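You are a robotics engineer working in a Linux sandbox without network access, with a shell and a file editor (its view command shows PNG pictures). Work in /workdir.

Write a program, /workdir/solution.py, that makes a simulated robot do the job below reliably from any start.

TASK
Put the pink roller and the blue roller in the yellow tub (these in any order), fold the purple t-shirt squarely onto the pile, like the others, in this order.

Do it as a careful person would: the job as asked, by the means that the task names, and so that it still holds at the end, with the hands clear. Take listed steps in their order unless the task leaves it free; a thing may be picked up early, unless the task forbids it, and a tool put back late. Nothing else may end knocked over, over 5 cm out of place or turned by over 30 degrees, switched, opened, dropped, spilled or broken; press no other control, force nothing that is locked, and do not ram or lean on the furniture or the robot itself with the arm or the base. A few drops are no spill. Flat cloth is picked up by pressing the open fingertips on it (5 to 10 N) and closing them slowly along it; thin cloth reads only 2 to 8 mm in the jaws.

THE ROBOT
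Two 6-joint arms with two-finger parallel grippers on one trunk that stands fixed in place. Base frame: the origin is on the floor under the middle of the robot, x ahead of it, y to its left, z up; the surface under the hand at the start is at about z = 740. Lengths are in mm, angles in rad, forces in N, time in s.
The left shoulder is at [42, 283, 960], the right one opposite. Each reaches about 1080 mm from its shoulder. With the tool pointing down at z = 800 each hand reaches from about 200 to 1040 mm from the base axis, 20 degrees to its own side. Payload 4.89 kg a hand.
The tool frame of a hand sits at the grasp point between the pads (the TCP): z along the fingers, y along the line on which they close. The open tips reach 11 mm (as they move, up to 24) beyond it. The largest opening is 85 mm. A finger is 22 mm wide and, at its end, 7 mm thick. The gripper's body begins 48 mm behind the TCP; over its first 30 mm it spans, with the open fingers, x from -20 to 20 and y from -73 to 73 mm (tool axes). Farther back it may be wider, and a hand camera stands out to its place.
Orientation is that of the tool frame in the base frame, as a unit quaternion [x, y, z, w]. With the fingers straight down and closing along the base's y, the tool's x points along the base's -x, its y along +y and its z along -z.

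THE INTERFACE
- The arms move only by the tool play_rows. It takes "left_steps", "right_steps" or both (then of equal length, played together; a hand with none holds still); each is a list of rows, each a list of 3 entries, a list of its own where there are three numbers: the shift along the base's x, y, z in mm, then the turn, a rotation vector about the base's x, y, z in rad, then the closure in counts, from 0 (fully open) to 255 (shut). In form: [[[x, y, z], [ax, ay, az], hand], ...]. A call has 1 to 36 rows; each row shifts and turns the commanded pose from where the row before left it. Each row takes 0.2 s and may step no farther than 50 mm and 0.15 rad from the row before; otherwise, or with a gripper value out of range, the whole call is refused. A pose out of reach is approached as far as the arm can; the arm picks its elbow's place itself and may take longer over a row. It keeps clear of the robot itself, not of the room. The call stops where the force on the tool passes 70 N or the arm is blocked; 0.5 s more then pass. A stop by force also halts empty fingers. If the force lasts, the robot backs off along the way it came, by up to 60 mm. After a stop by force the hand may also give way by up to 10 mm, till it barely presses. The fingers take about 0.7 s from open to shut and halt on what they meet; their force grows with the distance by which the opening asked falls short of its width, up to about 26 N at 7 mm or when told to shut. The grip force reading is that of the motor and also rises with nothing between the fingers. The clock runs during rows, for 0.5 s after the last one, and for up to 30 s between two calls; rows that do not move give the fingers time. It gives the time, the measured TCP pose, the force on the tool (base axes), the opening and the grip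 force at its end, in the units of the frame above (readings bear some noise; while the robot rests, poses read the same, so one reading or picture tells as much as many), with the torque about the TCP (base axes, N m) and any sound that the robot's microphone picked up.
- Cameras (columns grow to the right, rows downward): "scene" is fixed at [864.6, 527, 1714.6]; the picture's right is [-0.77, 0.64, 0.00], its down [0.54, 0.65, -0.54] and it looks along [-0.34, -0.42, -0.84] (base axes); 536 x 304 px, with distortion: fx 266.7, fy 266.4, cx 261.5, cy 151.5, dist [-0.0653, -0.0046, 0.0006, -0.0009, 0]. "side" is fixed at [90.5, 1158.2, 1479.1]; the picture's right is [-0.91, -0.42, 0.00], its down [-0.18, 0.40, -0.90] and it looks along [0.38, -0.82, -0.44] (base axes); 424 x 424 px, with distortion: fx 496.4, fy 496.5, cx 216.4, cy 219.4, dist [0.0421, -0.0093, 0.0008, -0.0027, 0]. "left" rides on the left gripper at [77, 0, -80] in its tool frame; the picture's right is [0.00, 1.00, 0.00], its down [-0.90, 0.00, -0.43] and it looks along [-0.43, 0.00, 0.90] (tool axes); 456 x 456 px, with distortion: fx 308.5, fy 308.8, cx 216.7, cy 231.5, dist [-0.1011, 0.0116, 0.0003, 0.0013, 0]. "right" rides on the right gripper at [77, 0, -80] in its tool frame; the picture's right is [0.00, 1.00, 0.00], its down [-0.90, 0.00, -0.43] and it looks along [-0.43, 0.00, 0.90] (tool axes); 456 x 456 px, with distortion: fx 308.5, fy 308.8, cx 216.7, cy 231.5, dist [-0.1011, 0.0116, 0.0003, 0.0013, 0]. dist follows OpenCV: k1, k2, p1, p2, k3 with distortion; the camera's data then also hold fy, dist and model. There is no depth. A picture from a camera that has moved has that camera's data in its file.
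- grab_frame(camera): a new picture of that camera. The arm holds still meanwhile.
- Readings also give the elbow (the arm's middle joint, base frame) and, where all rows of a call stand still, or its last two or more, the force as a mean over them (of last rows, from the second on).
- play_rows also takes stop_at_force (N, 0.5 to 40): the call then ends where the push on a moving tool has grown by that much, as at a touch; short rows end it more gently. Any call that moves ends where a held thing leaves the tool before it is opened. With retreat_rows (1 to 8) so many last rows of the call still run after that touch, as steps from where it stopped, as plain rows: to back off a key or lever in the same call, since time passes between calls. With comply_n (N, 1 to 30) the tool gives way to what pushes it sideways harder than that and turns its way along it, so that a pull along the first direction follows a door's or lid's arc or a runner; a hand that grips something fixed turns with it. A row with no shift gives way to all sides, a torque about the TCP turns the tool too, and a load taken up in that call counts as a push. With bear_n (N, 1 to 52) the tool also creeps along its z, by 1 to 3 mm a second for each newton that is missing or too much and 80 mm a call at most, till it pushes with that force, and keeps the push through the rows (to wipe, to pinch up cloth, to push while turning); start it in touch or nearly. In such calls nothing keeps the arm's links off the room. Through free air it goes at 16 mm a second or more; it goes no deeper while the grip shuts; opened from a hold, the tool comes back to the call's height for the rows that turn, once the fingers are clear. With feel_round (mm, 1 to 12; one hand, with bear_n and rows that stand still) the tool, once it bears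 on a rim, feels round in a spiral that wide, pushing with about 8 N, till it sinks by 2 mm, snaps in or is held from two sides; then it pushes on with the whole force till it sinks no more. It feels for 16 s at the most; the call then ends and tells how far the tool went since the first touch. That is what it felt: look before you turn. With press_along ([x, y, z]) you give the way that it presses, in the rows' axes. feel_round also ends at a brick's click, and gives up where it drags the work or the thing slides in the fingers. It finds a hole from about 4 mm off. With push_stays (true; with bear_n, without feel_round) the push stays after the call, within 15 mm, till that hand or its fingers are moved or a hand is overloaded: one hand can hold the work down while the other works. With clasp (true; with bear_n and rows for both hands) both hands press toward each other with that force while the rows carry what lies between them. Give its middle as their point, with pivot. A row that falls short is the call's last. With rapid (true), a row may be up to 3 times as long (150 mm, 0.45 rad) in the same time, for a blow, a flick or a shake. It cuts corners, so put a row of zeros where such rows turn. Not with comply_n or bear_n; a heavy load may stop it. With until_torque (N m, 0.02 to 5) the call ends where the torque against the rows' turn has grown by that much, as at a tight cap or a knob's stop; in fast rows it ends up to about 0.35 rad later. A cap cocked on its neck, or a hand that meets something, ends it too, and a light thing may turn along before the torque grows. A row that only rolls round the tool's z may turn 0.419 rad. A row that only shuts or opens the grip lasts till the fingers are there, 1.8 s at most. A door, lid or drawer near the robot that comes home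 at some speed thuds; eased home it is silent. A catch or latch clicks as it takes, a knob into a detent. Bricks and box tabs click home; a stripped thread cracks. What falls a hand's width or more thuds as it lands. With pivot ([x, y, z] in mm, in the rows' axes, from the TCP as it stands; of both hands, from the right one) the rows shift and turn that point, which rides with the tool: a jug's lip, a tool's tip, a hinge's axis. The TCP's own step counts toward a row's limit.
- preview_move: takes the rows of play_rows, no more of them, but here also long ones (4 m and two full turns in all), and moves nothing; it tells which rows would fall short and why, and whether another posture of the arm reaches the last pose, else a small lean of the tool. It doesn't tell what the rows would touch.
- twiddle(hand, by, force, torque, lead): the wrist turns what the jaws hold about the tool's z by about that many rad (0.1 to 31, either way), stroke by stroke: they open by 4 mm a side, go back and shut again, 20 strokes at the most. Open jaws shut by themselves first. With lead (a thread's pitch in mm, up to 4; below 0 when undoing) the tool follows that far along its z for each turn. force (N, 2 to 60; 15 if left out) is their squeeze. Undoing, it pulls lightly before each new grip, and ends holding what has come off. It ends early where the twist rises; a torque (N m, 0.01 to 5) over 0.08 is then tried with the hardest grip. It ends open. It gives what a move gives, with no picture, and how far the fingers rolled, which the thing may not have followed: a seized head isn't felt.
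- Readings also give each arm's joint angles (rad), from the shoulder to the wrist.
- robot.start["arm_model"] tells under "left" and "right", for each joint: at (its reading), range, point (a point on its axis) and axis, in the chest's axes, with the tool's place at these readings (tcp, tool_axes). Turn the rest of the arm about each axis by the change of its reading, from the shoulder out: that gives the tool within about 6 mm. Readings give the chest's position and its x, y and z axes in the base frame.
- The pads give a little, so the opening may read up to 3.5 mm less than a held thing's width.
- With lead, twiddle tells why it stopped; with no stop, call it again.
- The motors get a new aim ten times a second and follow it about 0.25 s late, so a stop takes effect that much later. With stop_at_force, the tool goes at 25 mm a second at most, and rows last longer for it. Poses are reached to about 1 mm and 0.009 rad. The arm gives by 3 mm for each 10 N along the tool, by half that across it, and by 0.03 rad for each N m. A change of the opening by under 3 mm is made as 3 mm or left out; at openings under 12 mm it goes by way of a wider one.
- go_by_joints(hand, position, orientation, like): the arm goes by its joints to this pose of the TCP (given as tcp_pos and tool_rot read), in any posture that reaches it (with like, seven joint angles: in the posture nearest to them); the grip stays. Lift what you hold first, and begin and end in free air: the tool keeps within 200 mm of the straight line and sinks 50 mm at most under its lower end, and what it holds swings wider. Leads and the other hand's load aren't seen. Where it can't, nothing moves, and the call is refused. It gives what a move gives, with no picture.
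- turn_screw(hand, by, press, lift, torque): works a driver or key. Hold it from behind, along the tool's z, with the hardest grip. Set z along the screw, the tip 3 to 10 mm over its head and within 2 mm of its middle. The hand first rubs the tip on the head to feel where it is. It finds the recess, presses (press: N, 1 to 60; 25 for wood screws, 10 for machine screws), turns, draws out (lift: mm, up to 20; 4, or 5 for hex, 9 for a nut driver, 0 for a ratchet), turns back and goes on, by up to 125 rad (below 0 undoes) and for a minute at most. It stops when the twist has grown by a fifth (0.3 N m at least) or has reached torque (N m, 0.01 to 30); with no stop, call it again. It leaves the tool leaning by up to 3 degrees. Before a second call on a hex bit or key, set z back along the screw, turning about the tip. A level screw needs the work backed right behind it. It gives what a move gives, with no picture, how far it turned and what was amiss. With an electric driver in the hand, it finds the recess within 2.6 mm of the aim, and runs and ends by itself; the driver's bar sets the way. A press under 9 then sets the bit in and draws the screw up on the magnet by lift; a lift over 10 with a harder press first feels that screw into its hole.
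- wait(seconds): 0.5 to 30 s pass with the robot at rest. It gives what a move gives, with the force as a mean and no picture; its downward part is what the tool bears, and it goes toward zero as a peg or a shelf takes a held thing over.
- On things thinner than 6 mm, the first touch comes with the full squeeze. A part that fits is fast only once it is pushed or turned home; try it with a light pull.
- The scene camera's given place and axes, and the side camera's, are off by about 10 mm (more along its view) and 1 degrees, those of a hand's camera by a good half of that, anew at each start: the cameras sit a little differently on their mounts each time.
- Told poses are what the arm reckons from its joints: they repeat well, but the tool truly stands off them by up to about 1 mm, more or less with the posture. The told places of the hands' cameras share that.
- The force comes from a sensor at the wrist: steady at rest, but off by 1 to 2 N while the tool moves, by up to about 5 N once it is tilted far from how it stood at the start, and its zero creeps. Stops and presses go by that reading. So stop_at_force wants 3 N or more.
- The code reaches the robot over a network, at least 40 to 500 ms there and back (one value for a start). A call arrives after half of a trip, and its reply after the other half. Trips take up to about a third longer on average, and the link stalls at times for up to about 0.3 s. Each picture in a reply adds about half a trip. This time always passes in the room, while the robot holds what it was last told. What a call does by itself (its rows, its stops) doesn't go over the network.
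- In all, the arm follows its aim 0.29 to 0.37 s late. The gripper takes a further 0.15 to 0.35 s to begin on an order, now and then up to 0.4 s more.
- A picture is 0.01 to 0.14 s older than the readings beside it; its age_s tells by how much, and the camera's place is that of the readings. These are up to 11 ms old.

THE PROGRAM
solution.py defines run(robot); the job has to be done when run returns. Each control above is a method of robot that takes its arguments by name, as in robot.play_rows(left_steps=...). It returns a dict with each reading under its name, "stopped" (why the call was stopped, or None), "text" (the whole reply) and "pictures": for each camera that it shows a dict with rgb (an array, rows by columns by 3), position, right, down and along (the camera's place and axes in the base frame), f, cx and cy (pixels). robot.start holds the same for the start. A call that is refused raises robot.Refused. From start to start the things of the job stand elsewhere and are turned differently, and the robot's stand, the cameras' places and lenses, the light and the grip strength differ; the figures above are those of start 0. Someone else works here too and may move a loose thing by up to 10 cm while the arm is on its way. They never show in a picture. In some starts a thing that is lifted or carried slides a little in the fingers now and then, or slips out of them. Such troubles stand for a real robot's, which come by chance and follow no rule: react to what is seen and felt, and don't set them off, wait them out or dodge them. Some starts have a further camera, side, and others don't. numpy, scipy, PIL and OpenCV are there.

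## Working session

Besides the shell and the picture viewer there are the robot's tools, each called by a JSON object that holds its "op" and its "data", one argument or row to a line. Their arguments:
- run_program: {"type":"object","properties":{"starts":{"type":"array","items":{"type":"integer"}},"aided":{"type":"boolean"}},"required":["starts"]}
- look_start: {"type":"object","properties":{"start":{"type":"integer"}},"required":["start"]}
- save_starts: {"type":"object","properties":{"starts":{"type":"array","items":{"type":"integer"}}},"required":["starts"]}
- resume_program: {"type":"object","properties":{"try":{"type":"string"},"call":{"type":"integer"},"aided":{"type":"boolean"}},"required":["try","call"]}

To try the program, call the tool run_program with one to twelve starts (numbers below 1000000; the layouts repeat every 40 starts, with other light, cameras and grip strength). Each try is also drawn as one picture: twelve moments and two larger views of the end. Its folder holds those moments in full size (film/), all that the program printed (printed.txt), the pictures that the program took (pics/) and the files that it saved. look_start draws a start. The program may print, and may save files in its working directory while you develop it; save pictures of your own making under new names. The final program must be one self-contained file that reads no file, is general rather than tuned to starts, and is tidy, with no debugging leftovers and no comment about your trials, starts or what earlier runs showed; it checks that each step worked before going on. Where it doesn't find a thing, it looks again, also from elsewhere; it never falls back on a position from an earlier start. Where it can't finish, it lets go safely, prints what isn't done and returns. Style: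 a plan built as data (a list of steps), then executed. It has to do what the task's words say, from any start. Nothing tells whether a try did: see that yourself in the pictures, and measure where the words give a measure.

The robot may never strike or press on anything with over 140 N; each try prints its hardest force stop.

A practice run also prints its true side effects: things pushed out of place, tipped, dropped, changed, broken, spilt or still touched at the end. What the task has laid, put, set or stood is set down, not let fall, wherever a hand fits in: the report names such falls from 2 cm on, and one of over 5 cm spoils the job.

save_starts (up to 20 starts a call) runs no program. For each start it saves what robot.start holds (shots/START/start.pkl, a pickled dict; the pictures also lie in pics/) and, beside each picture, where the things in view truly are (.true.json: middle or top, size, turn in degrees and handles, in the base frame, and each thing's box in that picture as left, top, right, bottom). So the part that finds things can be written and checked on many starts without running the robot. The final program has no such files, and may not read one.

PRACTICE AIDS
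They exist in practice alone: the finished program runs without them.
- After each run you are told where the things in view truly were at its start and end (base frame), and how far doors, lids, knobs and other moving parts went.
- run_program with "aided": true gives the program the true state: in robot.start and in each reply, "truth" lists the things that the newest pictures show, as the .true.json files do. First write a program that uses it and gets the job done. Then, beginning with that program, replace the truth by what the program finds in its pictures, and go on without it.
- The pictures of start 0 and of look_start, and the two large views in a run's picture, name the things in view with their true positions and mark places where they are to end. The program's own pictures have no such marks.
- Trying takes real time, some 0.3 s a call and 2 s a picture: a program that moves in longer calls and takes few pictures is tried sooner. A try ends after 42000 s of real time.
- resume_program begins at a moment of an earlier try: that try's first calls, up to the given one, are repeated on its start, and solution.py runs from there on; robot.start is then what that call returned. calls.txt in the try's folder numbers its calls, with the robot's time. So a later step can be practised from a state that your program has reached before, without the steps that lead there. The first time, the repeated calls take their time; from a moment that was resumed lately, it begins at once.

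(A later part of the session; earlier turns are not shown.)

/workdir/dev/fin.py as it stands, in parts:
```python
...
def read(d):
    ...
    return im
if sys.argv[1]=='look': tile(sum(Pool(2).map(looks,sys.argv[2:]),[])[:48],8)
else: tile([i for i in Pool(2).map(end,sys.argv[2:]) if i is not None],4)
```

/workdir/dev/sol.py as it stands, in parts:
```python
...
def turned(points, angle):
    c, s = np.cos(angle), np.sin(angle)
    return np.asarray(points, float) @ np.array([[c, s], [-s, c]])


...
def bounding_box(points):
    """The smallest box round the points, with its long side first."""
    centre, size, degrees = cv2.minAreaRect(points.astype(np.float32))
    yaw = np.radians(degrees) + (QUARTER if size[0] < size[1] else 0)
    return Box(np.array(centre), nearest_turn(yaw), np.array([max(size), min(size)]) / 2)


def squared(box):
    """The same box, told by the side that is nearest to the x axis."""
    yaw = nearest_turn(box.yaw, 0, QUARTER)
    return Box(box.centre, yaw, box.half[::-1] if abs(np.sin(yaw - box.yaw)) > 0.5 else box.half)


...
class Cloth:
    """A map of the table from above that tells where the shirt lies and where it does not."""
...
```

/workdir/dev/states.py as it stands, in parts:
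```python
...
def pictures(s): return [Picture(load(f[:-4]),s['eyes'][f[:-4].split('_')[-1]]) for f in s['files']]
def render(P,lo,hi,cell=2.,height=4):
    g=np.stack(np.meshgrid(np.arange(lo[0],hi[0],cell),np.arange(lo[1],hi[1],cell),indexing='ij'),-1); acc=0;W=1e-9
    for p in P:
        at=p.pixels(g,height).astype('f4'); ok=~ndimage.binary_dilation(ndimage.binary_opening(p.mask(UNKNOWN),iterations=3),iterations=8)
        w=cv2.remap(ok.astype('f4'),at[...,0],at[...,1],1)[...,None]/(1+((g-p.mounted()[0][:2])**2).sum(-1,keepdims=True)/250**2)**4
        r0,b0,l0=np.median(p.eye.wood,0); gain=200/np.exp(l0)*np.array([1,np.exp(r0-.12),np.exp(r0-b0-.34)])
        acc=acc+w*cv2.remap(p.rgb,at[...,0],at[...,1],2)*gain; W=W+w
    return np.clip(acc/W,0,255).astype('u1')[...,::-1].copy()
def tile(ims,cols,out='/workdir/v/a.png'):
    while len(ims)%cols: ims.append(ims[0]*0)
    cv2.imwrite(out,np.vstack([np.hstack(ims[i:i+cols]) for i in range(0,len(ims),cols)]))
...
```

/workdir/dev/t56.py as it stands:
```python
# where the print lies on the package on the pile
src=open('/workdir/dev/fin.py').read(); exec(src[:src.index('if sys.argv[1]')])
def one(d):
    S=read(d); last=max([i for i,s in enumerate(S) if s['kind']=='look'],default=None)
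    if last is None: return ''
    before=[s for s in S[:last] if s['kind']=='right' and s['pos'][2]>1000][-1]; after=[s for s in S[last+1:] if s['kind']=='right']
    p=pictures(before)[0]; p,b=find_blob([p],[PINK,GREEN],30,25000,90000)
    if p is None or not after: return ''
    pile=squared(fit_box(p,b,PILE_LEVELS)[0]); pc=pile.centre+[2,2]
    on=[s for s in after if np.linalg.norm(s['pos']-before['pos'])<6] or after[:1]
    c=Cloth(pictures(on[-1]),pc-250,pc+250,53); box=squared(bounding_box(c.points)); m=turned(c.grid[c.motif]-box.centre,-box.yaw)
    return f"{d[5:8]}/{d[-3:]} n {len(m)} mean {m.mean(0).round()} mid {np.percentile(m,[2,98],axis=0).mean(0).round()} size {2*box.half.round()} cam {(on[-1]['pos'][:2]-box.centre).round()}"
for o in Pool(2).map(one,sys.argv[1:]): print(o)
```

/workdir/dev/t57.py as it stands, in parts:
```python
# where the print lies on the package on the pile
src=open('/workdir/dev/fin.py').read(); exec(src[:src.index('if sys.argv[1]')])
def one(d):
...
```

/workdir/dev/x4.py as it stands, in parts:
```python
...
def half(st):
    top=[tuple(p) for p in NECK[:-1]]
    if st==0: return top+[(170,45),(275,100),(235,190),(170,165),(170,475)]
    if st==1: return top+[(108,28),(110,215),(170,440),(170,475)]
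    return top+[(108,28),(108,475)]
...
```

{"op": "run_program", "data": {
  "starts": [275,280,281,283,284,285,296,302,306,359,317,318]
}}

```text
start 275: the program ran to its end; ended at 517 s after 261 calls; force stops 0; side effects: none; picture: runs/035_start275/film.png
truly, at the start (base frame, mm): pink roller middle [501.0, -130.0, 756.0], turned 169.0 degrees; blue roller middle [483.0, -214.0, 756.0], turned -12.0 degrees; purple pyjama t-shirt middle [698.0, 433.0, 770.0], its own corners (two of the hem, then the upper outer ends) [[798.0, 385.0, 746.0], [647.0, 338.0, 746.0], [684.0, 373.0, 759.0], [769.0, 474.0, 745.0]], the middle of its top edge [620.0, 441.0, 745.0], 22% lying open; white laundry basket middle [701.0, 414.0, 770.0], turned 8.0 degrees; folded pink t-shirt middle [678.0, -481.0, 771.0], turned -89.0 degrees; folded green t-shirt middle [686.0, -476.0, 750.0], turned -91.0 degrees; yellow tub middle [391.0, -427.0, 765.0], turned -102.0 degrees
truly, at the end (base frame, mm): pink roller middle [390.0, -403.0, 761.0], turned -101.0 degrees; roller tub top [391.0, -427.0, 744.0], turned -102.0 degrees; blue roller middle [382.0, -451.0, 761.0], turned 78.0 degrees; purple pyjama t-shirt middle [678.0, -483.0, 794.0], its own corners (two of the hem, then the upper outer ends) [[795.0, -454.0, 787.0], [792.0, -513.0, 790.0], [709.0, -436.0, 799.0], [714.0, -503.0, 786.0]], the middle of its top edge [776.0, -488.0, 789.0], 27% lying open; yellow tub middle [391.0, -427.0, 765.0], turned -102.0 degrees; folded pink t-shirt middle [677.0, -483.0, 771.0], turned -90.0 degrees; white globe bulb middle [538.0, 664.0, 777.0], turned 90.0 degrees; folded green t-shirt middle [683.0, -487.0, 750.0], turned -91.0 degrees;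 white laundry basket middle [701.0, 414.0, 770.0], turned 8.0 degrees; white globe bulb middle [618.0, 664.0, 777.0], turned 90.0 degrees; white globe bulb middle [698.0, 664.0, 777.0], turned 90.0 degrees

start 280: the program ran to its end; ended at 386 s after 216 calls; force stops 0; side effects: none; picture: runs/035_start280/film.png
truly, at the start (base frame, mm): pink roller middle [541.0, -128.0, 756.0], turned 36.0 degrees; roller tub top [494.0, -425.0, 744.0], turned -94.0 degrees; blue roller middle [603.0, -268.0, 756.0], turned -167.0 degrees; purple pyjama t-shirt middle [746.0, 463.0, 770.0], its own corners (two of the hem, then the upper outer ends) [[837.0, 398.0, 746.0], [680.0, 378.0, 746.0], [723.0, 406.0, 759.0], [823.0, 492.0, 745.0]], the middle of its top edge [671.0, 484.0, 745.0], 22% lying open; yellow tub middle [494.0, -425.0, 765.0], turned -94.0 degrees; white laundry basket middle [746.0, 444.0, 770.0], turned -2.0 degrees; folded pink t-shirt middle [778.0, -481.0, 771.0], turned -89.0 degrees; folded green t-shirt middle [786.0, -476.0, 750.0], turned -91.0 degrees
truly, at the end (base frame, mm): pink roller middle [494.0, -395.0, 761.0], turned 86.0 degrees; roller tub top [494.0, -425.0, 744.0], turned -94.0 degrees; blue roller middle [487.0, -448.0, 761.0], turned 86.0 degrees; purple pyjama t-shirt middle [772.0, -477.0, 794.0], its own corners (two of the hem, then the upper outer ends) [[907.0, -422.0, 788.0], [866.0, -498.0, 795.0], [787.0, -429.0, 800.0], [785.0, -460.0, 787.0]], the middle of its top edge [875.0, -479.0, 789.0], 28% lying open; yellow tub middle [494.0, -425.0, 765.0], turned -94.0 degrees; white laundry basket middle [746.0, 444.0, 770.0], turned -2.0 degrees; folded pink t-shirt middle [780.0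, -475.0, 771.0], turned -91.0 degrees; folded green t-shirt middle [783.0, -479.0, 750.0], turned -91.0 degrees; white globe bulb middle [718.0, 664.0, 777.0], turned 90.0 degrees

start 281: the program ran to its end; ended at 421 s after 214 calls; force stops 0; side effects: none; picture: runs/035_start281/film.png
truly, at the start (base frame, mm): pink roller middle [640.0, -169.0, 756.0], turned 160.0 degrees; roller tub top [548.0, -436.0, 744.0], turned -114.0 degrees; blue roller middle [638.0, -284.0, 756.0], turned -143.0 degrees; purple pyjama t-shirt middle [804.0, 383.0, 770.0], its own corners (two of the hem, then the upper outer ends) [[903.0, 331.0, 746.0], [749.0, 291.0, 746.0], [788.0, 324.0, 759.0], [876.0, 422.0, 745.0]], the middle of its top edge [726.0, 394.0, 745.0], 22% lying open; yellow tub middle [548.0, -436.0, 765.0], turned -114.0 degrees
truly, at the end (base frame, mm): pink roller middle [556.0, -409.0, 761.0], turned -112.0 degrees; roller tub top [548.0, -436.0, 744.0], turned -114.0 degrees; blue roller middle [539.0, -456.0, 761.0], turned 66.0 degrees; purple pyjama t-shirt middle [825.0, -528.0, 796.0], its own corners (two of the hem, then the upper outer ends) [[954.0, -453.0, 787.0], [923.0, -538.0, 792.0], [851.0, -487.0, 799.0], [830.0, -498.0, 788.0]], the middle of its top edge [936.0, -521.0, 793.0], 27% lying open; yellow tub middle [548.0, -436.0, 765.0], turned -114.0 degrees; white globe bulb middle [688.0, 614.0, 777.0], turned 90.0 degrees; white globe bulb middle [768.0, 614.0, 777.0], turned 90.0 degrees; white globe bulb middle [688.0, 680.0, 777.0], turned 90.0 degrees; white laundry basket middle [806.0, 364.0, 770.0], turned 6.0 degrees; folded pink t-shirt middle [833.0, -527.0, 771.0], turned -90.0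 degrees

start 283: the program ran to its end; ended at 409 s after 227 calls; force stops 0; side effects: none; picture: runs/035_start283/film.png
truly, at the start (base frame, mm): pink roller middle [458.0, -119.0, 756.0], turned -16.0 degrees; roller tub top [417.0, -435.0, 744.0], turned -129.0 degrees; blue roller middle [539.0, -253.0, 756.0], turned 13.0 degrees; purple pyjama t-shirt middle [688.0, 423.0, 770.0], its own corners (two of the hem, then the upper outer ends) [[790.0, 379.0, 746.0], [641.0, 326.0, 746.0], [676.0, 362.0, 759.0], [757.0, 467.0, 745.0]], the middle of its top edge [609.0, 428.0, 745.0], 22% lying open; white laundry basket middle [691.0, 404.0, 770.0], turned 10.0 degrees; folded pink t-shirt middle [678.0, -481.0, 771.0], turned -89.0 degrees; yellow tub middle [417.0, -435.0, 765.0], turned -129.0 degrees; folded green t-shirt middle [686.0, -476.0, 750.0], turned -91.0 degrees
truly, at the end (base frame, mm): pink roller middle [443.0, -406.0, 761.0], turned 52.0 degrees; roller tub top [417.0, -435.0, 744.0], turned -129.0 degrees; blue roller middle [388.0, -477.0, 761.0], turned -129.0 degrees; purple pyjama t-shirt middle [674.0, -484.0, 793.0], its own corners (two of the hem, then the upper outer ends) [[812.0, -422.0, 788.0], [795.0, -515.0, 798.0], [708.0, -456.0, 793.0], [697.0, -520.0, 791.0]], the middle of its top edge [764.0, -486.0, 789.0], 29% lying open; yellow tub middle [417.0, -435.0, 765.0], turned -129.0 degrees; folded pink t-shirt middle [677.0, -479.0, 771.0], turned -90.0 degrees; white globe bulb middle [538.0, 664.0, 777.0], turned 90.0 degrees; white laundry basket middle [691.0, 404.0, 770.0], turned 10.0 degrees; folded green t-shirt middle [682.0, -484.0, 750.0], turned -91.0 degrees; white globe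 bulb middle [618.0, 664.0, 777.0], turned 90.0 degrees; white globe bulb middle [538.0, 730.0, 777.0], turned 90.0 degrees

start 284: the program ran to its end; ended at 1409 s after 679 calls; force stops 0; side effects: none; picture: runs/035_start284/film.png
truly, at the start (base frame, mm): pink roller middle [361.0, -221.0, 756.0], turned 16.0 degrees; blue roller middle [341.0, -334.0, 756.0], turned -32.0 degrees; purple pyjama t-shirt middle [594.0, 336.0, 770.0], its own corners (two of the hem, then the upper outer ends) [[684.0, 269.0, 746.0], [526.0, 253.0, 746.0], [569.0, 280.0, 759.0], [672.0, 363.0, 745.0]], the middle of its top edge [520.0, 359.0, 745.0], 22% lying open; folded pink t-shirt middle [578.0, -581.0, 771.0], turned -89.0 degrees; folded green t-shirt middle [586.0, -576.0, 750.0], turned -91.0 degrees; white laundry basket middle [593.0, 317.0, 770.0], turned -4.0 degrees; yellow tub middle [369.0, -515.0, 765.0], turned -88.0 degrees
truly, at the end (base frame, mm): pink roller middle [364.0, -540.0, 760.0], turned 91.0 degrees; roller tub top [369.0, -515.0, 744.0], turned -88.0 degrees; blue roller middle [362.0, -492.0, 761.0], turned -87.0 degrees; purple pyjama t-shirt middle [578.0, -579.0, 794.0], its own corners (two of the hem, then the upper outer ends) [[700.0, -534.0, 795.0], [696.0, -638.0, 794.0], [601.0, -554.0, 793.0], [592.0, -566.0, 786.0]], the middle of its top edge [689.0, -572.0, 790.0], 27% lying open; yellow tub middle [369.0, -515.0, 765.0], turned -88.0 degrees; white globe bulb middle [438.0, 564.0, 777.0], turned 90.0 degrees; folded pink t-shirt middle [582.0, -581.0, 771.0], turned -91.0 degrees; white globe bulb middle [518.0, 564.0, 777.0], turned 90.0 degrees; white laundry basket middle [593.0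, 317.0, 770.0], turned -4.0 degrees; folded green t-shirt middle [584.0, -586.0, 750.0], turned -91.0 degrees; white globe bulb middle [438.0, 630.0, 777.0], turned 90.0 degrees; white globe bulb middle [598.0, 564.0, 777.0], turned 90.0 degrees; white globe bulb middle [518.0, 630.0, 777.0], turned 90.0 degrees; grey bulb tray middle [518.0, 597.0, 751.0], turned -90.0 degrees; white globe bulb middle [598.0, 630.0, 777.0], turned 90.0 degrees
lay the t-shirt on the pile: the collar does not lie in the middle of the shirt's end
spread the t-shirt out: the left hand has no cloth
spread the t-shirt out: the move ended early: out of reach
spread the t-shirt out: the move ended early: out of reach
spread the t-shirt out: the move ended early: out of reach
lay the t-shirt on the pile: the shirt is not folded squarely

start 285: the program ran to its end; ended at 363 s after 228 calls; force stops 0; side effects: none; picture: runs/035_start285/film.png
truly, at the start (base frame, mm): pink roller middle [723.0, -193.0, 756.0], turned 6.0 degrees; roller tub top [612.0, -398.0, 744.0], turned -108.0 degrees; blue roller middle [660.0, -159.0, 756.0], turned -2.0 degrees; purple pyjama t-shirt middle [849.0, 434.0, 770.0], its own corners (two of the hem, then the upper outer ends) [[932.0, 359.0, 746.0], [774.0, 357.0, 746.0], [819.0, 380.0, 759.0], [929.0, 454.0, 745.0]], the middle of its top edge [777.0, 463.0, 745.0], 22% lying open; yellow tub middle [612.0, -398.0, 765.0], turned -108.0 degrees; white laundry basket middle [847.0, 415.0, 770.0], turned -8.0 degrees
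truly, at the end (base frame, mm): pink roller middle [614.0, -371.0, 761.0], turned -108.0 degrees; roller tub top [612.0, -398.0, 744.0], turned -108.0 degrees; blue roller middle [601.0, -426.0, 761.0], turned -109.0 degrees; purple pyjama t-shirt middle [881.0, -478.0, 796.0], its own corners (two of the hem, then the upper outer ends) [[987.0, -472.0, 799.0], [993.0, -520.0, 794.0], [907.0, -484.0, 786.0], [868.0, -413.0, 802.0]], the middle of its top edge [992.0, -484.0, 800.0], 25% lying open; yellow tub middle [612.0, -398.0, 765.0], turned -108.0 degrees; white globe bulb middle [738.0, 664.0, 777.0], turned 90.0 degrees; white laundry basket middle [847.0, 415.0, 770.0], turned -8.0 degrees; folded pink t-shirt middle [879.0, -475.0, 771.0], turned -90.0 degrees

start 296: the program ran to its end; ended at 455 s after 261 calls; force stops 0; side effects: none; picture: runs/035_start296/film.png
truly, at the start (base frame, mm): pink roller middle [736.0, -128.0, 756.0], turned 149.0 degrees; roller tub top [618.0, -427.0, 744.0], turned -117.0 degrees; blue roller middle [644.0, -137.0, 756.0], turned -172.0 degrees; purple pyjama t-shirt middle [863.0, 457.0, 770.0], its own corners (two of the hem, then the upper outer ends) [[956.0, 395.0, 746.0], [799.0, 370.0, 746.0], [841.0, 399.0, 759.0], [938.0, 488.0, 745.0]], the middle of its top edge [786.0, 475.0, 745.0], 22% lying open; yellow tub middle [618.0, -427.0, 765.0], turned -117.0 degrees
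truly, at the end (base frame, mm): pink roller middle [627.0, -401.0, 761.0], turned 63.0 degrees; roller tub top [618.0, -427.0, 744.0], turned -117.0 degrees; blue roller middle [598.0, -452.0, 761.0], turned -117.0 degrees; purple pyjama t-shirt middle [880.0, -482.0, 796.0], its own corners (two of the hem, then the upper outer ends) [[986.0, -461.0, 789.0], [983.0, -530.0, 792.0], [896.0, -454.0, 799.0], [892.0, -427.0, 791.0]], the middle of its top edge [993.0, -482.0, 788.0], 25% lying open; yellow tub middle [618.0, -427.0, 765.0], turned -117.0 degrees; white globe bulb middle [738.0, 664.0, 777.0], turned 90.0 degrees; white laundry basket middle [863.0, 438.0, 770.0], turned 0.0 degrees; folded pink t-shirt middle [880.0, -479.0, 771.0], turned -91.0 degrees

start 302: the program ran to its end; ended at 843 s after 470 calls; force stops 0; side effects: none; picture: runs/035_start302/film.png
truly, at the start (base frame, mm): pink roller middle [715.0, -127.0, 756.0], turned -25.0 degrees; roller tub top [616.0, -450.0, 744.0], turned -107.0 degrees; blue roller middle [756.0, -268.0, 756.0], turned -15.0 degrees; purple pyjama t-shirt middle [891.0, 430.0, 770.0], its own corners (two of the hem, then the upper outer ends) [[983.0, 366.0, 746.0], [826.0, 344.0, 746.0], [868.0, 373.0, 759.0], [967.0, 460.0, 745.0]], the middle of its top edge [815.0, 450.0, 745.0], 22% lying open; yellow tub middle [616.0, -450.0, 765.0], turned -107.0 degrees; folded pink t-shirt middle [878.0, -481.0, 771.0], turned -89.0 degrees; folded green t-shirt middle [886.0, -476.0, 750.0], turned -91.0 degrees
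truly, at the end (base frame, mm): pink roller middle [622.0, -421.0, 761.0], turned 73.0 degrees; roller tub top [616.0, -450.0, 744.0], turned -107.0 degrees; blue roller middle [608.0, -470.0, 761.0], turned 73.0 degrees; purple pyjama t-shirt middle [875.0, -487.0, 796.0], its own corners (two of the hem, then the upper outer ends) [[996.0, -406.0, 799.0], [971.0, -496.0, 789.0], [899.0, -450.0, 802.0], [854.0, -437.0, 790.0]], the middle of its top edge [993.0, -486.0, 789.0], 26% lying open; yellow tub middle [616.0, -450.0, 765.0], turned -107.0 degrees; white globe bulb middle [738.0, 664.0, 777.0], turned 90.0 degrees; folded pink t-shirt middle [881.0, -482.0, 771.0], turned -91.0 degrees
lay the t-shirt on the pile: the move ended early: stopped in row 4 (left hand): the held thing left the tool; the commanded pose is now the measured one
lay the t-shirt on the pile: the shirt is not folded squarely

start 306: the program ran to its end; ended at 626 s after 341 calls; force stops 0; side effects: none; picture: runs/035_start306/film.png
truly, at the start (base frame, mm): pink roller middle [721.0, -171.0, 756.0], turned -176.0 degrees; roller tub top [705.0, -420.0, 744.0], turned -88.0 degrees; blue roller middle [688.0, -289.0, 756.0], turned -4.0 degrees; purple pyjama t-shirt middle [912.0, 382.0, 770.0], its own corners (two of the hem, then the upper outer ends) [[1003.0, 317.0, 746.0], [846.0, 297.0, 746.0], [888.0, 325.0, 759.0], [989.0, 411.0, 745.0]], the middle of its top edge [836.0, 403.0, 745.0], 22% lying open; yellow tub middle [705.0, -420.0, 765.0], turned -88.0 degrees
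truly, at the end (base frame, mm): pink roller middle [700.0, -446.0, 761.0], turned 92.0 degrees; roller tub top [705.0, -420.0, 744.0], turned -88.0 degrees; blue roller middle [697.0, -390.0, 761.0], turned 91.0 degrees; purple pyjama t-shirt middle [925.0, -527.0, 796.0], its own corners (two of the hem, then the upper outer ends) [[1029.0, -519.0, 792.0], [1035.0, -558.0, 790.0], [964.0, -505.0, 807.0], [928.0, -474.0, 790.0]], the middle of its top edge [1026.0, -516.0, 799.0], 26% lying open; yellow tub middle [705.0, -420.0, 765.0], turned -88.0 degrees; white globe bulb middle [788.0, 614.0, 777.0], turned 90.0 degrees; white globe bulb middle [788.0, 680.0, 777.0], turned 90.0 degrees; white globe bulb middle [868.0, 614.0, 777.0], turned 90.0 degrees

start 359: the program ran to its end; ended at 493 s after 268 calls; force stops 0; side effects: none; picture: runs/035_start359/film.png
truly, at the start (base frame, mm): pink roller middle [740.0, -180.0, 756.0], turned 6.0 degrees; roller tub top [692.0, -434.0, 744.0], turned -104.0 degrees; blue roller middle [712.0, -261.0, 756.0], turned 30.0 degrees; purple pyjama t-shirt middle [910.0, 365.0, 770.0], its own corners (two of the hem, then the upper outer ends) [[1020.0, 342.0, 746.0], [884.0, 261.0, 746.0], [912.0, 304.0, 759.0], [969.0, 422.0, 745.0]], the middle of its top edge [833.0, 354.0, 745.0], 22% lying open; yellow tub middle [692.0, -434.0, 765.0], turned -104.0 degrees
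truly, at the end (base frame, mm): pink roller middle [696.0, -431.0, 760.0], turned -104.0 degrees; roller tub top [692.0, -434.0, 744.0], turned -104.0 degrees; blue roller middle [681.0, -486.0, 760.0], turned -104.0 degrees; purple pyjama t-shirt middle [919.0, -525.0, 795.0], its own corners (two of the hem, then the upper outer ends) [[1034.0, -450.0, 797.0], [1028.0, -563.0, 787.0], [933.0, -497.0, 804.0], [922.0, -498.0, 799.0]], the middle of its top edge [1040.0, -513.0, 787.0], 27% lying open; yellow tub middle [692.0, -434.0, 765.0], turned -104.0 degrees; white globe bulb middle [788.0, 614.0, 777.0], turned 90.0 degrees
take the t-shirt out: the left hand has no cloth

start 317: the program ran to its end; ended at 357 s after 225 calls; force stops 0; side effects: none; picture: runs/035_start317/film.png
truly, at the start (base frame, mm): pink roller middle [700.0, -100.0, 756.0], turned 41.0 degrees; roller tub top [589.0, -359.0, 744.0], turned -76.0 degrees; blue roller middle [634.0, -109.0, 756.0], turned 148.0 degrees; purple pyjama t-shirt middle [781.0, 507.0, 770.0], its own corners (two of the hem, then the upper outer ends) [[873.0, 444.0, 746.0], [717.0, 421.0, 746.0], [759.0, 450.0, 759.0], [858.0, 537.0, 745.0]], the middle of its top edge [706.0, 527.0, 745.0], 22% lying open; yellow tub middle [589.0, -359.0, 765.0], turned -76.0 degrees
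truly, at the end (base frame, mm): pink roller middle [590.0, -382.0, 761.0], turned 103.0 degrees; roller tub top [589.0, -359.0, 744.0], turned -76.0 degrees; blue roller middle [579.0, -335.0, 761.0], turned 104.0 degrees; purple pyjama t-shirt middle [828.0, -433.0, 797.0], its own corners (two of the hem, then the upper outer ends) [[933.0, -417.0, 788.0], [949.0, -483.0, 787.0], [859.0, -401.0, 818.0], [806.0, -401.0, 801.0]], the middle of its top edge [934.0, -428.0, 801.0], 26% lying open; yellow tub middle [589.0, -359.0, 765.0], turned -76.0 degrees; white laundry basket middle [781.0, 488.0, 770.0], turned -1.0 degrees; white globe bulb middle [688.0, 714.0, 777.0], turned 90.0 degrees; folded pink t-shirt middle [830.0, -426.0, 771.0], turned -91.0 degrees; folded green t-shirt middle [834.0, -431.0, 750.0], turned -91.0 degrees

start 318: the program ran to its end; ended at 488 s after 292 calls; force stops 0; side effects: none; picture: runs/035_start318/film.png
truly, at the start (base frame, mm): pink roller middle [748.0, -122.0, 756.0], turned 19.0 degrees; roller tub top [640.0, -407.0, 744.0], turned -109.0 degrees; blue roller middle [650.0, -136.0, 756.0], turned 176.0 degrees; purple pyjama t-shirt middle [904.0, 447.0, 770.0], its own corners (two of the hem, then the upper outer ends) [[1000.0, 389.0, 746.0], [845.0, 358.0, 746.0], [885.0, 388.0, 759.0], [979.0, 482.0, 745.0]], the middle of its top edge [827.0, 462.0, 745.0], 22% lying open; yellow tub middle [640.0, -407.0, 765.0], turned -109.0 degrees
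truly, at the end (base frame, mm): pink roller middle [646.0, -385.0, 760.0], turned -107.0 degrees; roller tub top [640.0, -407.0, 744.0], turned -109.0 degrees; blue roller middle [629.0, -436.0, 761.0], turned -109.0 degrees; purple pyjama t-shirt middle [881.0, -477.0, 795.0], its own corners (two of the hem, then the upper outer ends) [[980.0, -435.0, 789.0], [989.0, -515.0, 790.0], [911.0, -448.0, 802.0], [907.0, -467.0, 798.0]], the middle of its top edge [996.0, -486.0, 784.0], 26% lying open; yellow tub middle [640.0, -407.0, 765.0], turned -109.0 degrees; white globe bulb middle [738.0, 664.0, 777.0], turned 90.0 degrees; folded pink t-shirt middle [876.0, -478.0, 771.0], turned -91.0 degrees
```

```bash
cd /workdir && python3 dev/fin.py end runs/035_* ; python3 dev/t43.py runs/035_*; python3 dev/t56.py runs/035_*; python3 dev/t52.py runs/035_*
```

```text
035_start275 size 242x218 fill 0.93 turn 1 deg beyond pile edges [-7.  5. -0.  6.] motif y -6.0
035_start280 size 251x218 fill 0.90 turn 2 deg beyond pile edges [-2.  6. -2. 11.] motif y -13.0
035_start284 size 239x228 fill 0.90 turn 0 deg beyond pile edges [-1. -3.  3. 10.] motif y 9.0
035_start285 size 246x216 fill 0.88 turn 2 deg beyond pile edges [-8. 11.  4. -4.] motif y 4.0
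035_start318 size 241x209 fill 0.90 turn -1 deg beyond pile edges [-9.  7. -5. -0.] motif y -7.0
035_start359 size 248x214 fill 0.89 turn 1 deg beyond pile edges [ -5.   9. -11.  12.] motif y 5.0
035_start281 size 242x212 fill 0.92 turn 2 deg beyond pile edges [-2. -1. -4.  8.] motif y -8.0
035_start283 size 250x223 fill 0.90 turn 1 deg beyond pile edges [-4. 10.  7.  2.] motif y 2.0
035_start296 size 252x211 fill 0.86 turn -1 deg beyond pile edges [-6. 15.  1. -5.] motif y -5.0
035_start302 size 246x202 fill 0.91 turn -1 deg beyond pile edges [ -0.   3.  -0. -12.] motif y 7.0
035_start306 size 246x218 fill 0.88 turn 3 deg beyond pile edges [ 6. -1.  1.  4.] motif y 11.0
035_start317 size 238x204 fill 0.94 turn -1 deg beyond pile edges [-8.  1.  0. -8.] motif y 6.0
035/275 near   1   1 | far   9   7 | right   2   1 | left   6   2 | sticks [6]
035/280 near   3   2 | far  11  11 | right   2   1 | left  10   5 | sticks [9]
035/281 near   2  -0 | far  12   6 | right   0   0 | left   8   4 | sticks [5]
035/283 near   1   1 | far  15  14 | right   5   3 | left   5   4 | sticks [13]
035/284 near   2   1 | far   6   3 | right   9   6 | left  12   6 | sticks [7]
035/285 near   4   2 | far  12   8 | right  16  10 | left   2   0 | sticks [8]
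035/296 near   2   1 | far  21   3 | right   7   4 | left  12   6 | sticks [5]
035/302 near   3   2 | far  15  10 | right   6   3 | left   2   2 | sticks [9]
035/306 near   2   2 | far  16  14 | right   8   4 | left   8   6 | sticks [12]
035/317 near   1   1 | far   9   5 | right   1   1 | left   4   4 | sticks [6]
035/318 near   2   1 | far   8   5 | right   4   2 | left  10   4 | sticks [4]
035/359 near   2  -0 | far  14  12 | right   2   2 | left   6   2 | sticks [11]
035/275 n 686 mean [-35.  -7.] mid [-37.  -7.] size [242. 218.] cam [-11.  12.]
035/280 n 699 mean [-44. -12.] mid [-47. -11.] size [252. 218.] cam [-21.  14.]
035/281 n 682 mean [-35.  -8.] mid [-38.  -7.] size [242. 212.] cam [-53.  11.]
035/283 n 694 mean [-55.   3.] mid [-57.   2.] size [250. 224.] cam [-11.  21.]
035/284 n 689 mean [-48.  10.] mid [-51.  10.] size [240. 228.] cam [-2. 13.]
035/285 n 729 mean [-33.   3.] mid [-36.   2.] size [246. 216.] cam [-108.   26.]
035/296 n 714 mean [-29.  -7.] mid [-32.  -8.] size [252. 212.] cam [-110.   19.]
035/302 n 688 mean [-46.   7.] mid [-49.   7.] size [246. 202.] cam [-102.   21.]
035/306 n 732 mean [-26.  14.] mid [-30.  14.] size [246. 218.] cam [-148.   20.]
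035/317 n 701 mean [-39.   7.] mid [-42.   7.] size [238. 204.] cam [-56.  23.]
035/318 n 692 mean [-31.  -7.] mid [-34.  -8.] size [240. 210.] cam [-108.   14.]
035/359 n 701 mean [-43.   2.] mid [-46.   1.] size [248. 214.] cam [-160.    5.]
```

View /workdir/v/a.png

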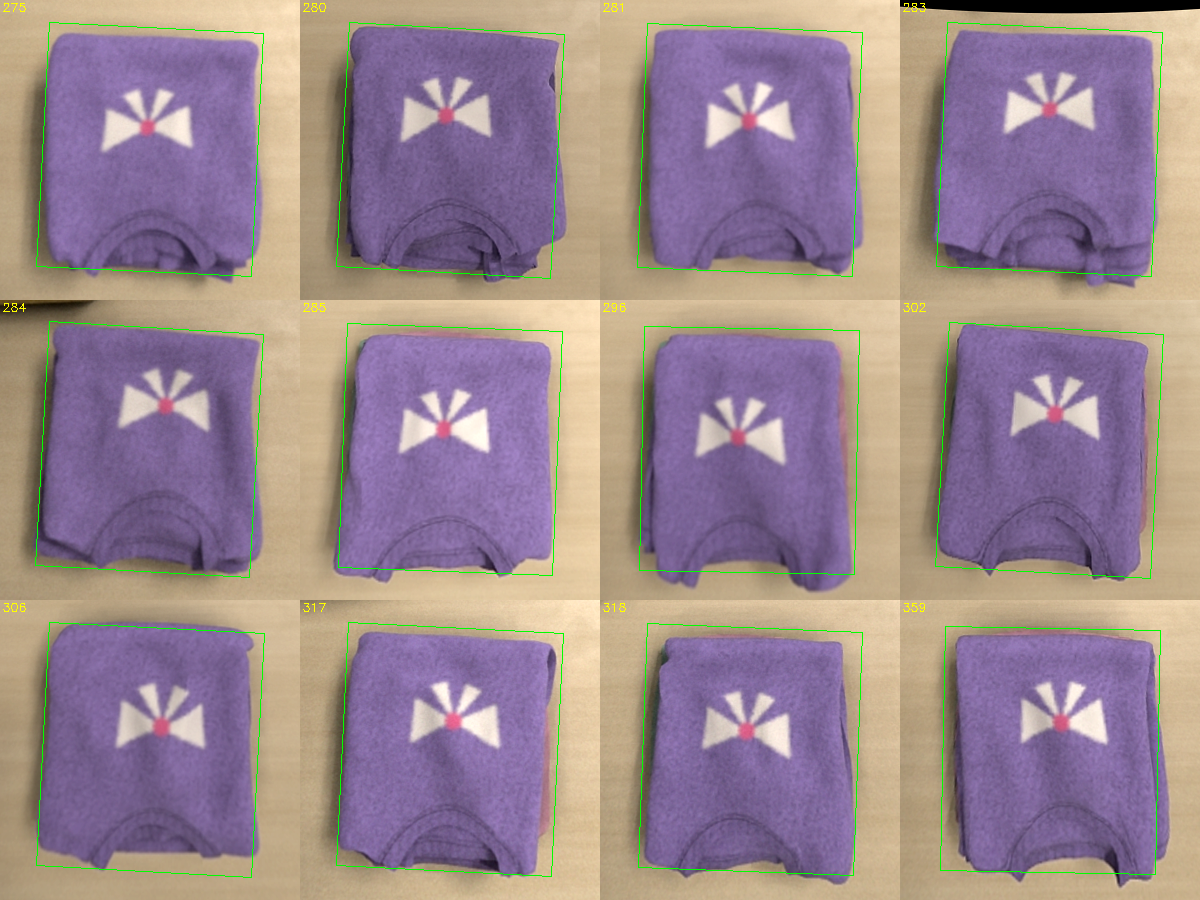

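```bash
cd /workdir && cat > dev/t58.py <<'E'
# every picture of a package on the pile, with its measures
src=open('/workdir/dev/fin.py').read(); exec(src[:src.index('if sys.argv[1]')])
def one(d):
    S=read(d); out=[]
    for a,s in zip(S,S[1:]):
        if a['kind']=='look' and s['kind']=='right' and s['pos'][2]>1000 and s['t']-a['t']>14:
            p=pictures(s); c=Cloth(p,s['pos'][:2]-[200,250],s['pos'][:2]+[400,250],53)
            if not 30000<c.area<70000: continue
            b=squared(bounding_box(c.points)); lo=np.round(b.centre-150); im=render(p,lo,lo+300,1.,53)
            m=turned(c.grid[c.motif]-b.centre,-b.yaw).mean(0)
            cv2.putText(im,f"{d[5:8]}/{d[-3:]} t{s['t']:.0f} {2*b.half[0]:.0f}x{2*b.half[1]:.0f} f{c.area/4/b.half.prod():.2f} m{m[0]:.0f},{m[1]:.0f}",(2,11),0,.4,(0,0,255),1); out.append(im)
    return out
tile(sum(Pool(2).map(one,sys.argv[1:]),[]),4)
E
python3 dev/t58.py runs/035_start284 runs/035_start302 runs/032_start258 runs/030_start241 && cp v/a.png v/b.png; T0=400 T1=1000 python3 dev/fin.py look runs/035_start284
```

```text
(no output)
```

View /workdir/v/b.png

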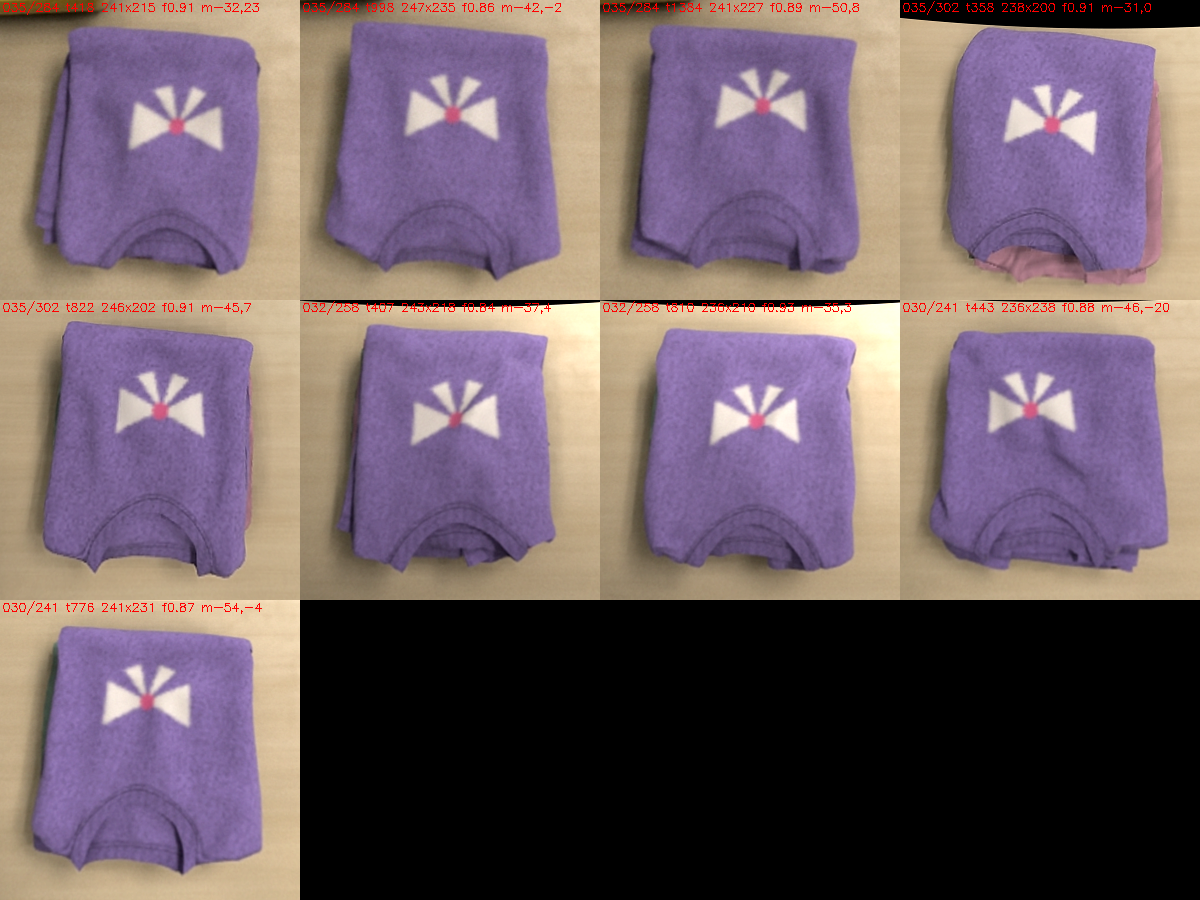

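View /workdir/v/a.png

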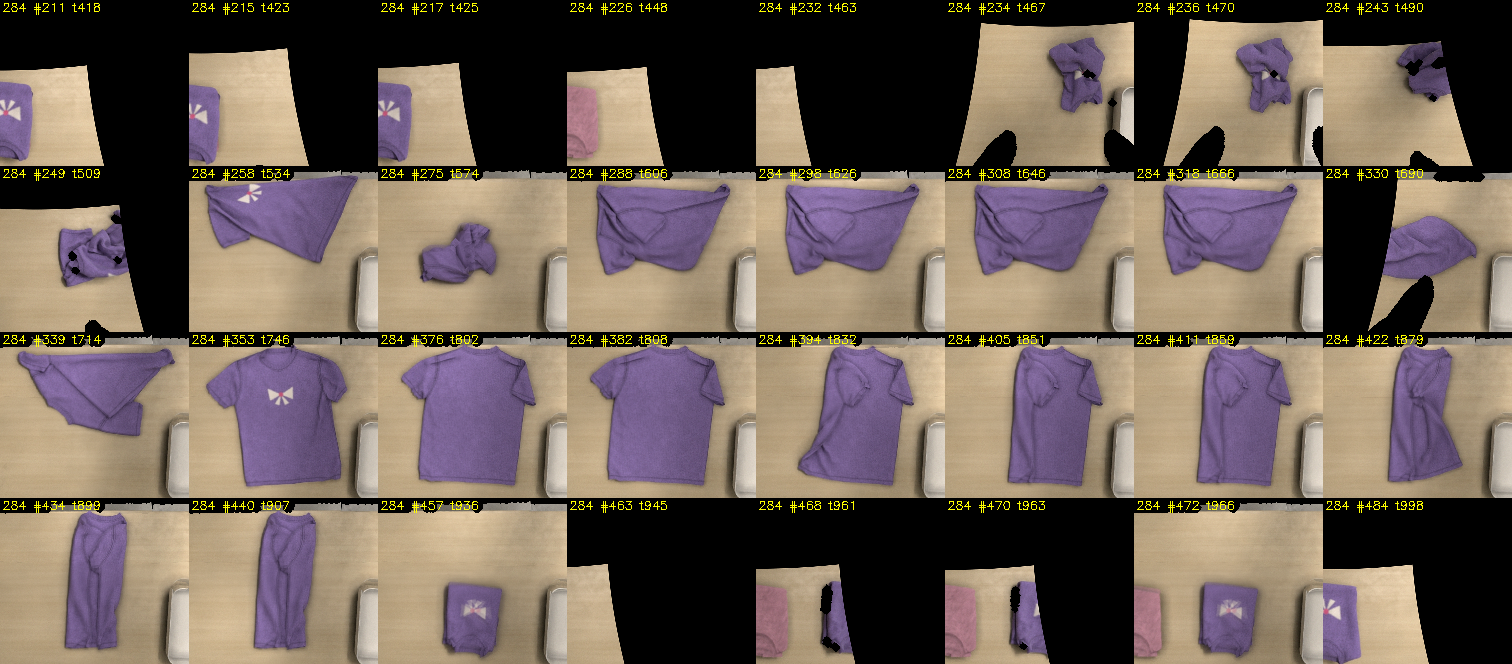

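```bash
cd /workdir && cmp solution.py runs/035_start275/solution.py && echo same; python3 dev/lint.py; grep -nE 'open\(|note\(|truth|pickle|import os|TODO|debug' solution.py; grep -nE '^\s*(import|from) ' solution.py; grep -n 'print(' solution.py; grep -n '#' solution.py | grep -v -- '-----' | cut -c1-170
```

```text
same
undefined []
unused ['__init__', '_', 'run']
attrs unused set()
8:import itertools
9:from collections import namedtuple
11:import cv2
12:import numpy as np
13:from scipy import ndimage, optimize, spatial
14:from scipy.spatial.transform import Rotation
1503:            print(f"{step.name}: {trouble}")
1519:        print("Not done: " + "; ".join(step.name for step in undone))
21:FINGER = 23.8                       # shut fingertips beyond the TCP
180:        if len(self.wood) < 6:      # the table is the yellowest of the large pale surfaces
286:        clear[265:, :175] = clear[265:, 285:] = clear[425:] = 0      # the fingers
389:Box = namedtuple("Box", "centre yaw half")      # half[0] lies along heading(yaw)
390:TUB_LEVELS = ((50, 0), (25, 2), (2, 5))         # (height, inset) of a thing's outline
481:        self.edge = None            # x of the table's near edge
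482:        self.wall = None            # y of its right end
483:        self.middle = 0.0           # y of its free part
485:        self.pile_home = None       # where the pile stood before it was slid
486:        self.rollers = {}           # colour: where it was last seen
487:        self.frame = None           # how the shirt lies once it is spread out
489:        self.setbacks = 0           # since the last thing that went well
649:    # The nearer to the tub's wall the roller has to go, the less deep the fingers fit in.
791:        # One hand is to stand behind the other, so each comes in from its own side.
827:Frame = namedtuple("Frame", "origin down")      # the collar's middle and the way to the hem
828:# Half of the shirt's top edge as (across, down) from the collar's middle, and its play.
1161:HALF_WIDTH = 92         # of the strip that is left when both sides are folded in
1162:GRIP = 79               # from its middle to where each hand takes it
1164:PILED_SIZE = np.array([242, 213])       # it loosens a little while it is carried
1165:MOTIF_AT = np.array([-38, 0])           # from the middle of a shirt whose top layer lies true
1255:            # The corner goes back down to the hem, so that the side's edge is drawn taut and follows.
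1333:SIDE_SLANT = 0.065      # a folded shirt's sides are not quite parallel
1489:TRIES_A_STEP = 4        # before the plan is taken up again at an earlier step
1490:LAST_TRIES = 6          # for a step that names none
1491:TIME_LIMIT = 1500       # s of the robot's time, after which nothing is tried again
1502:        except (Setback, job.rig.robot.Refused, ValueError) as trouble:     # ValueError: nothing to measure in a picture
1516:    if job.pile_home:       # also if the shirt had to be given up
```

View /workdir/runs/035_start302/film.png

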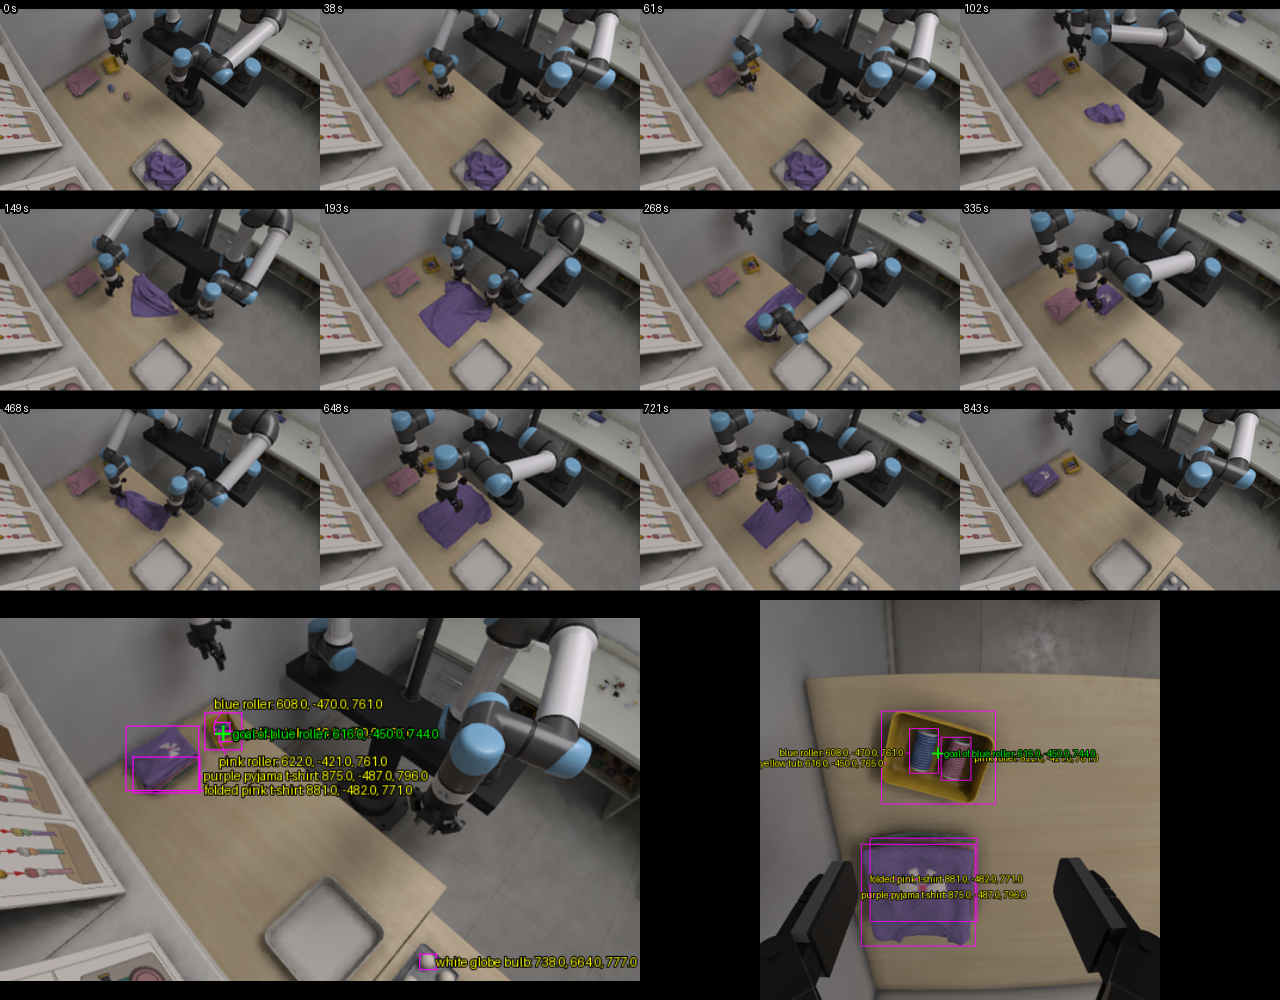

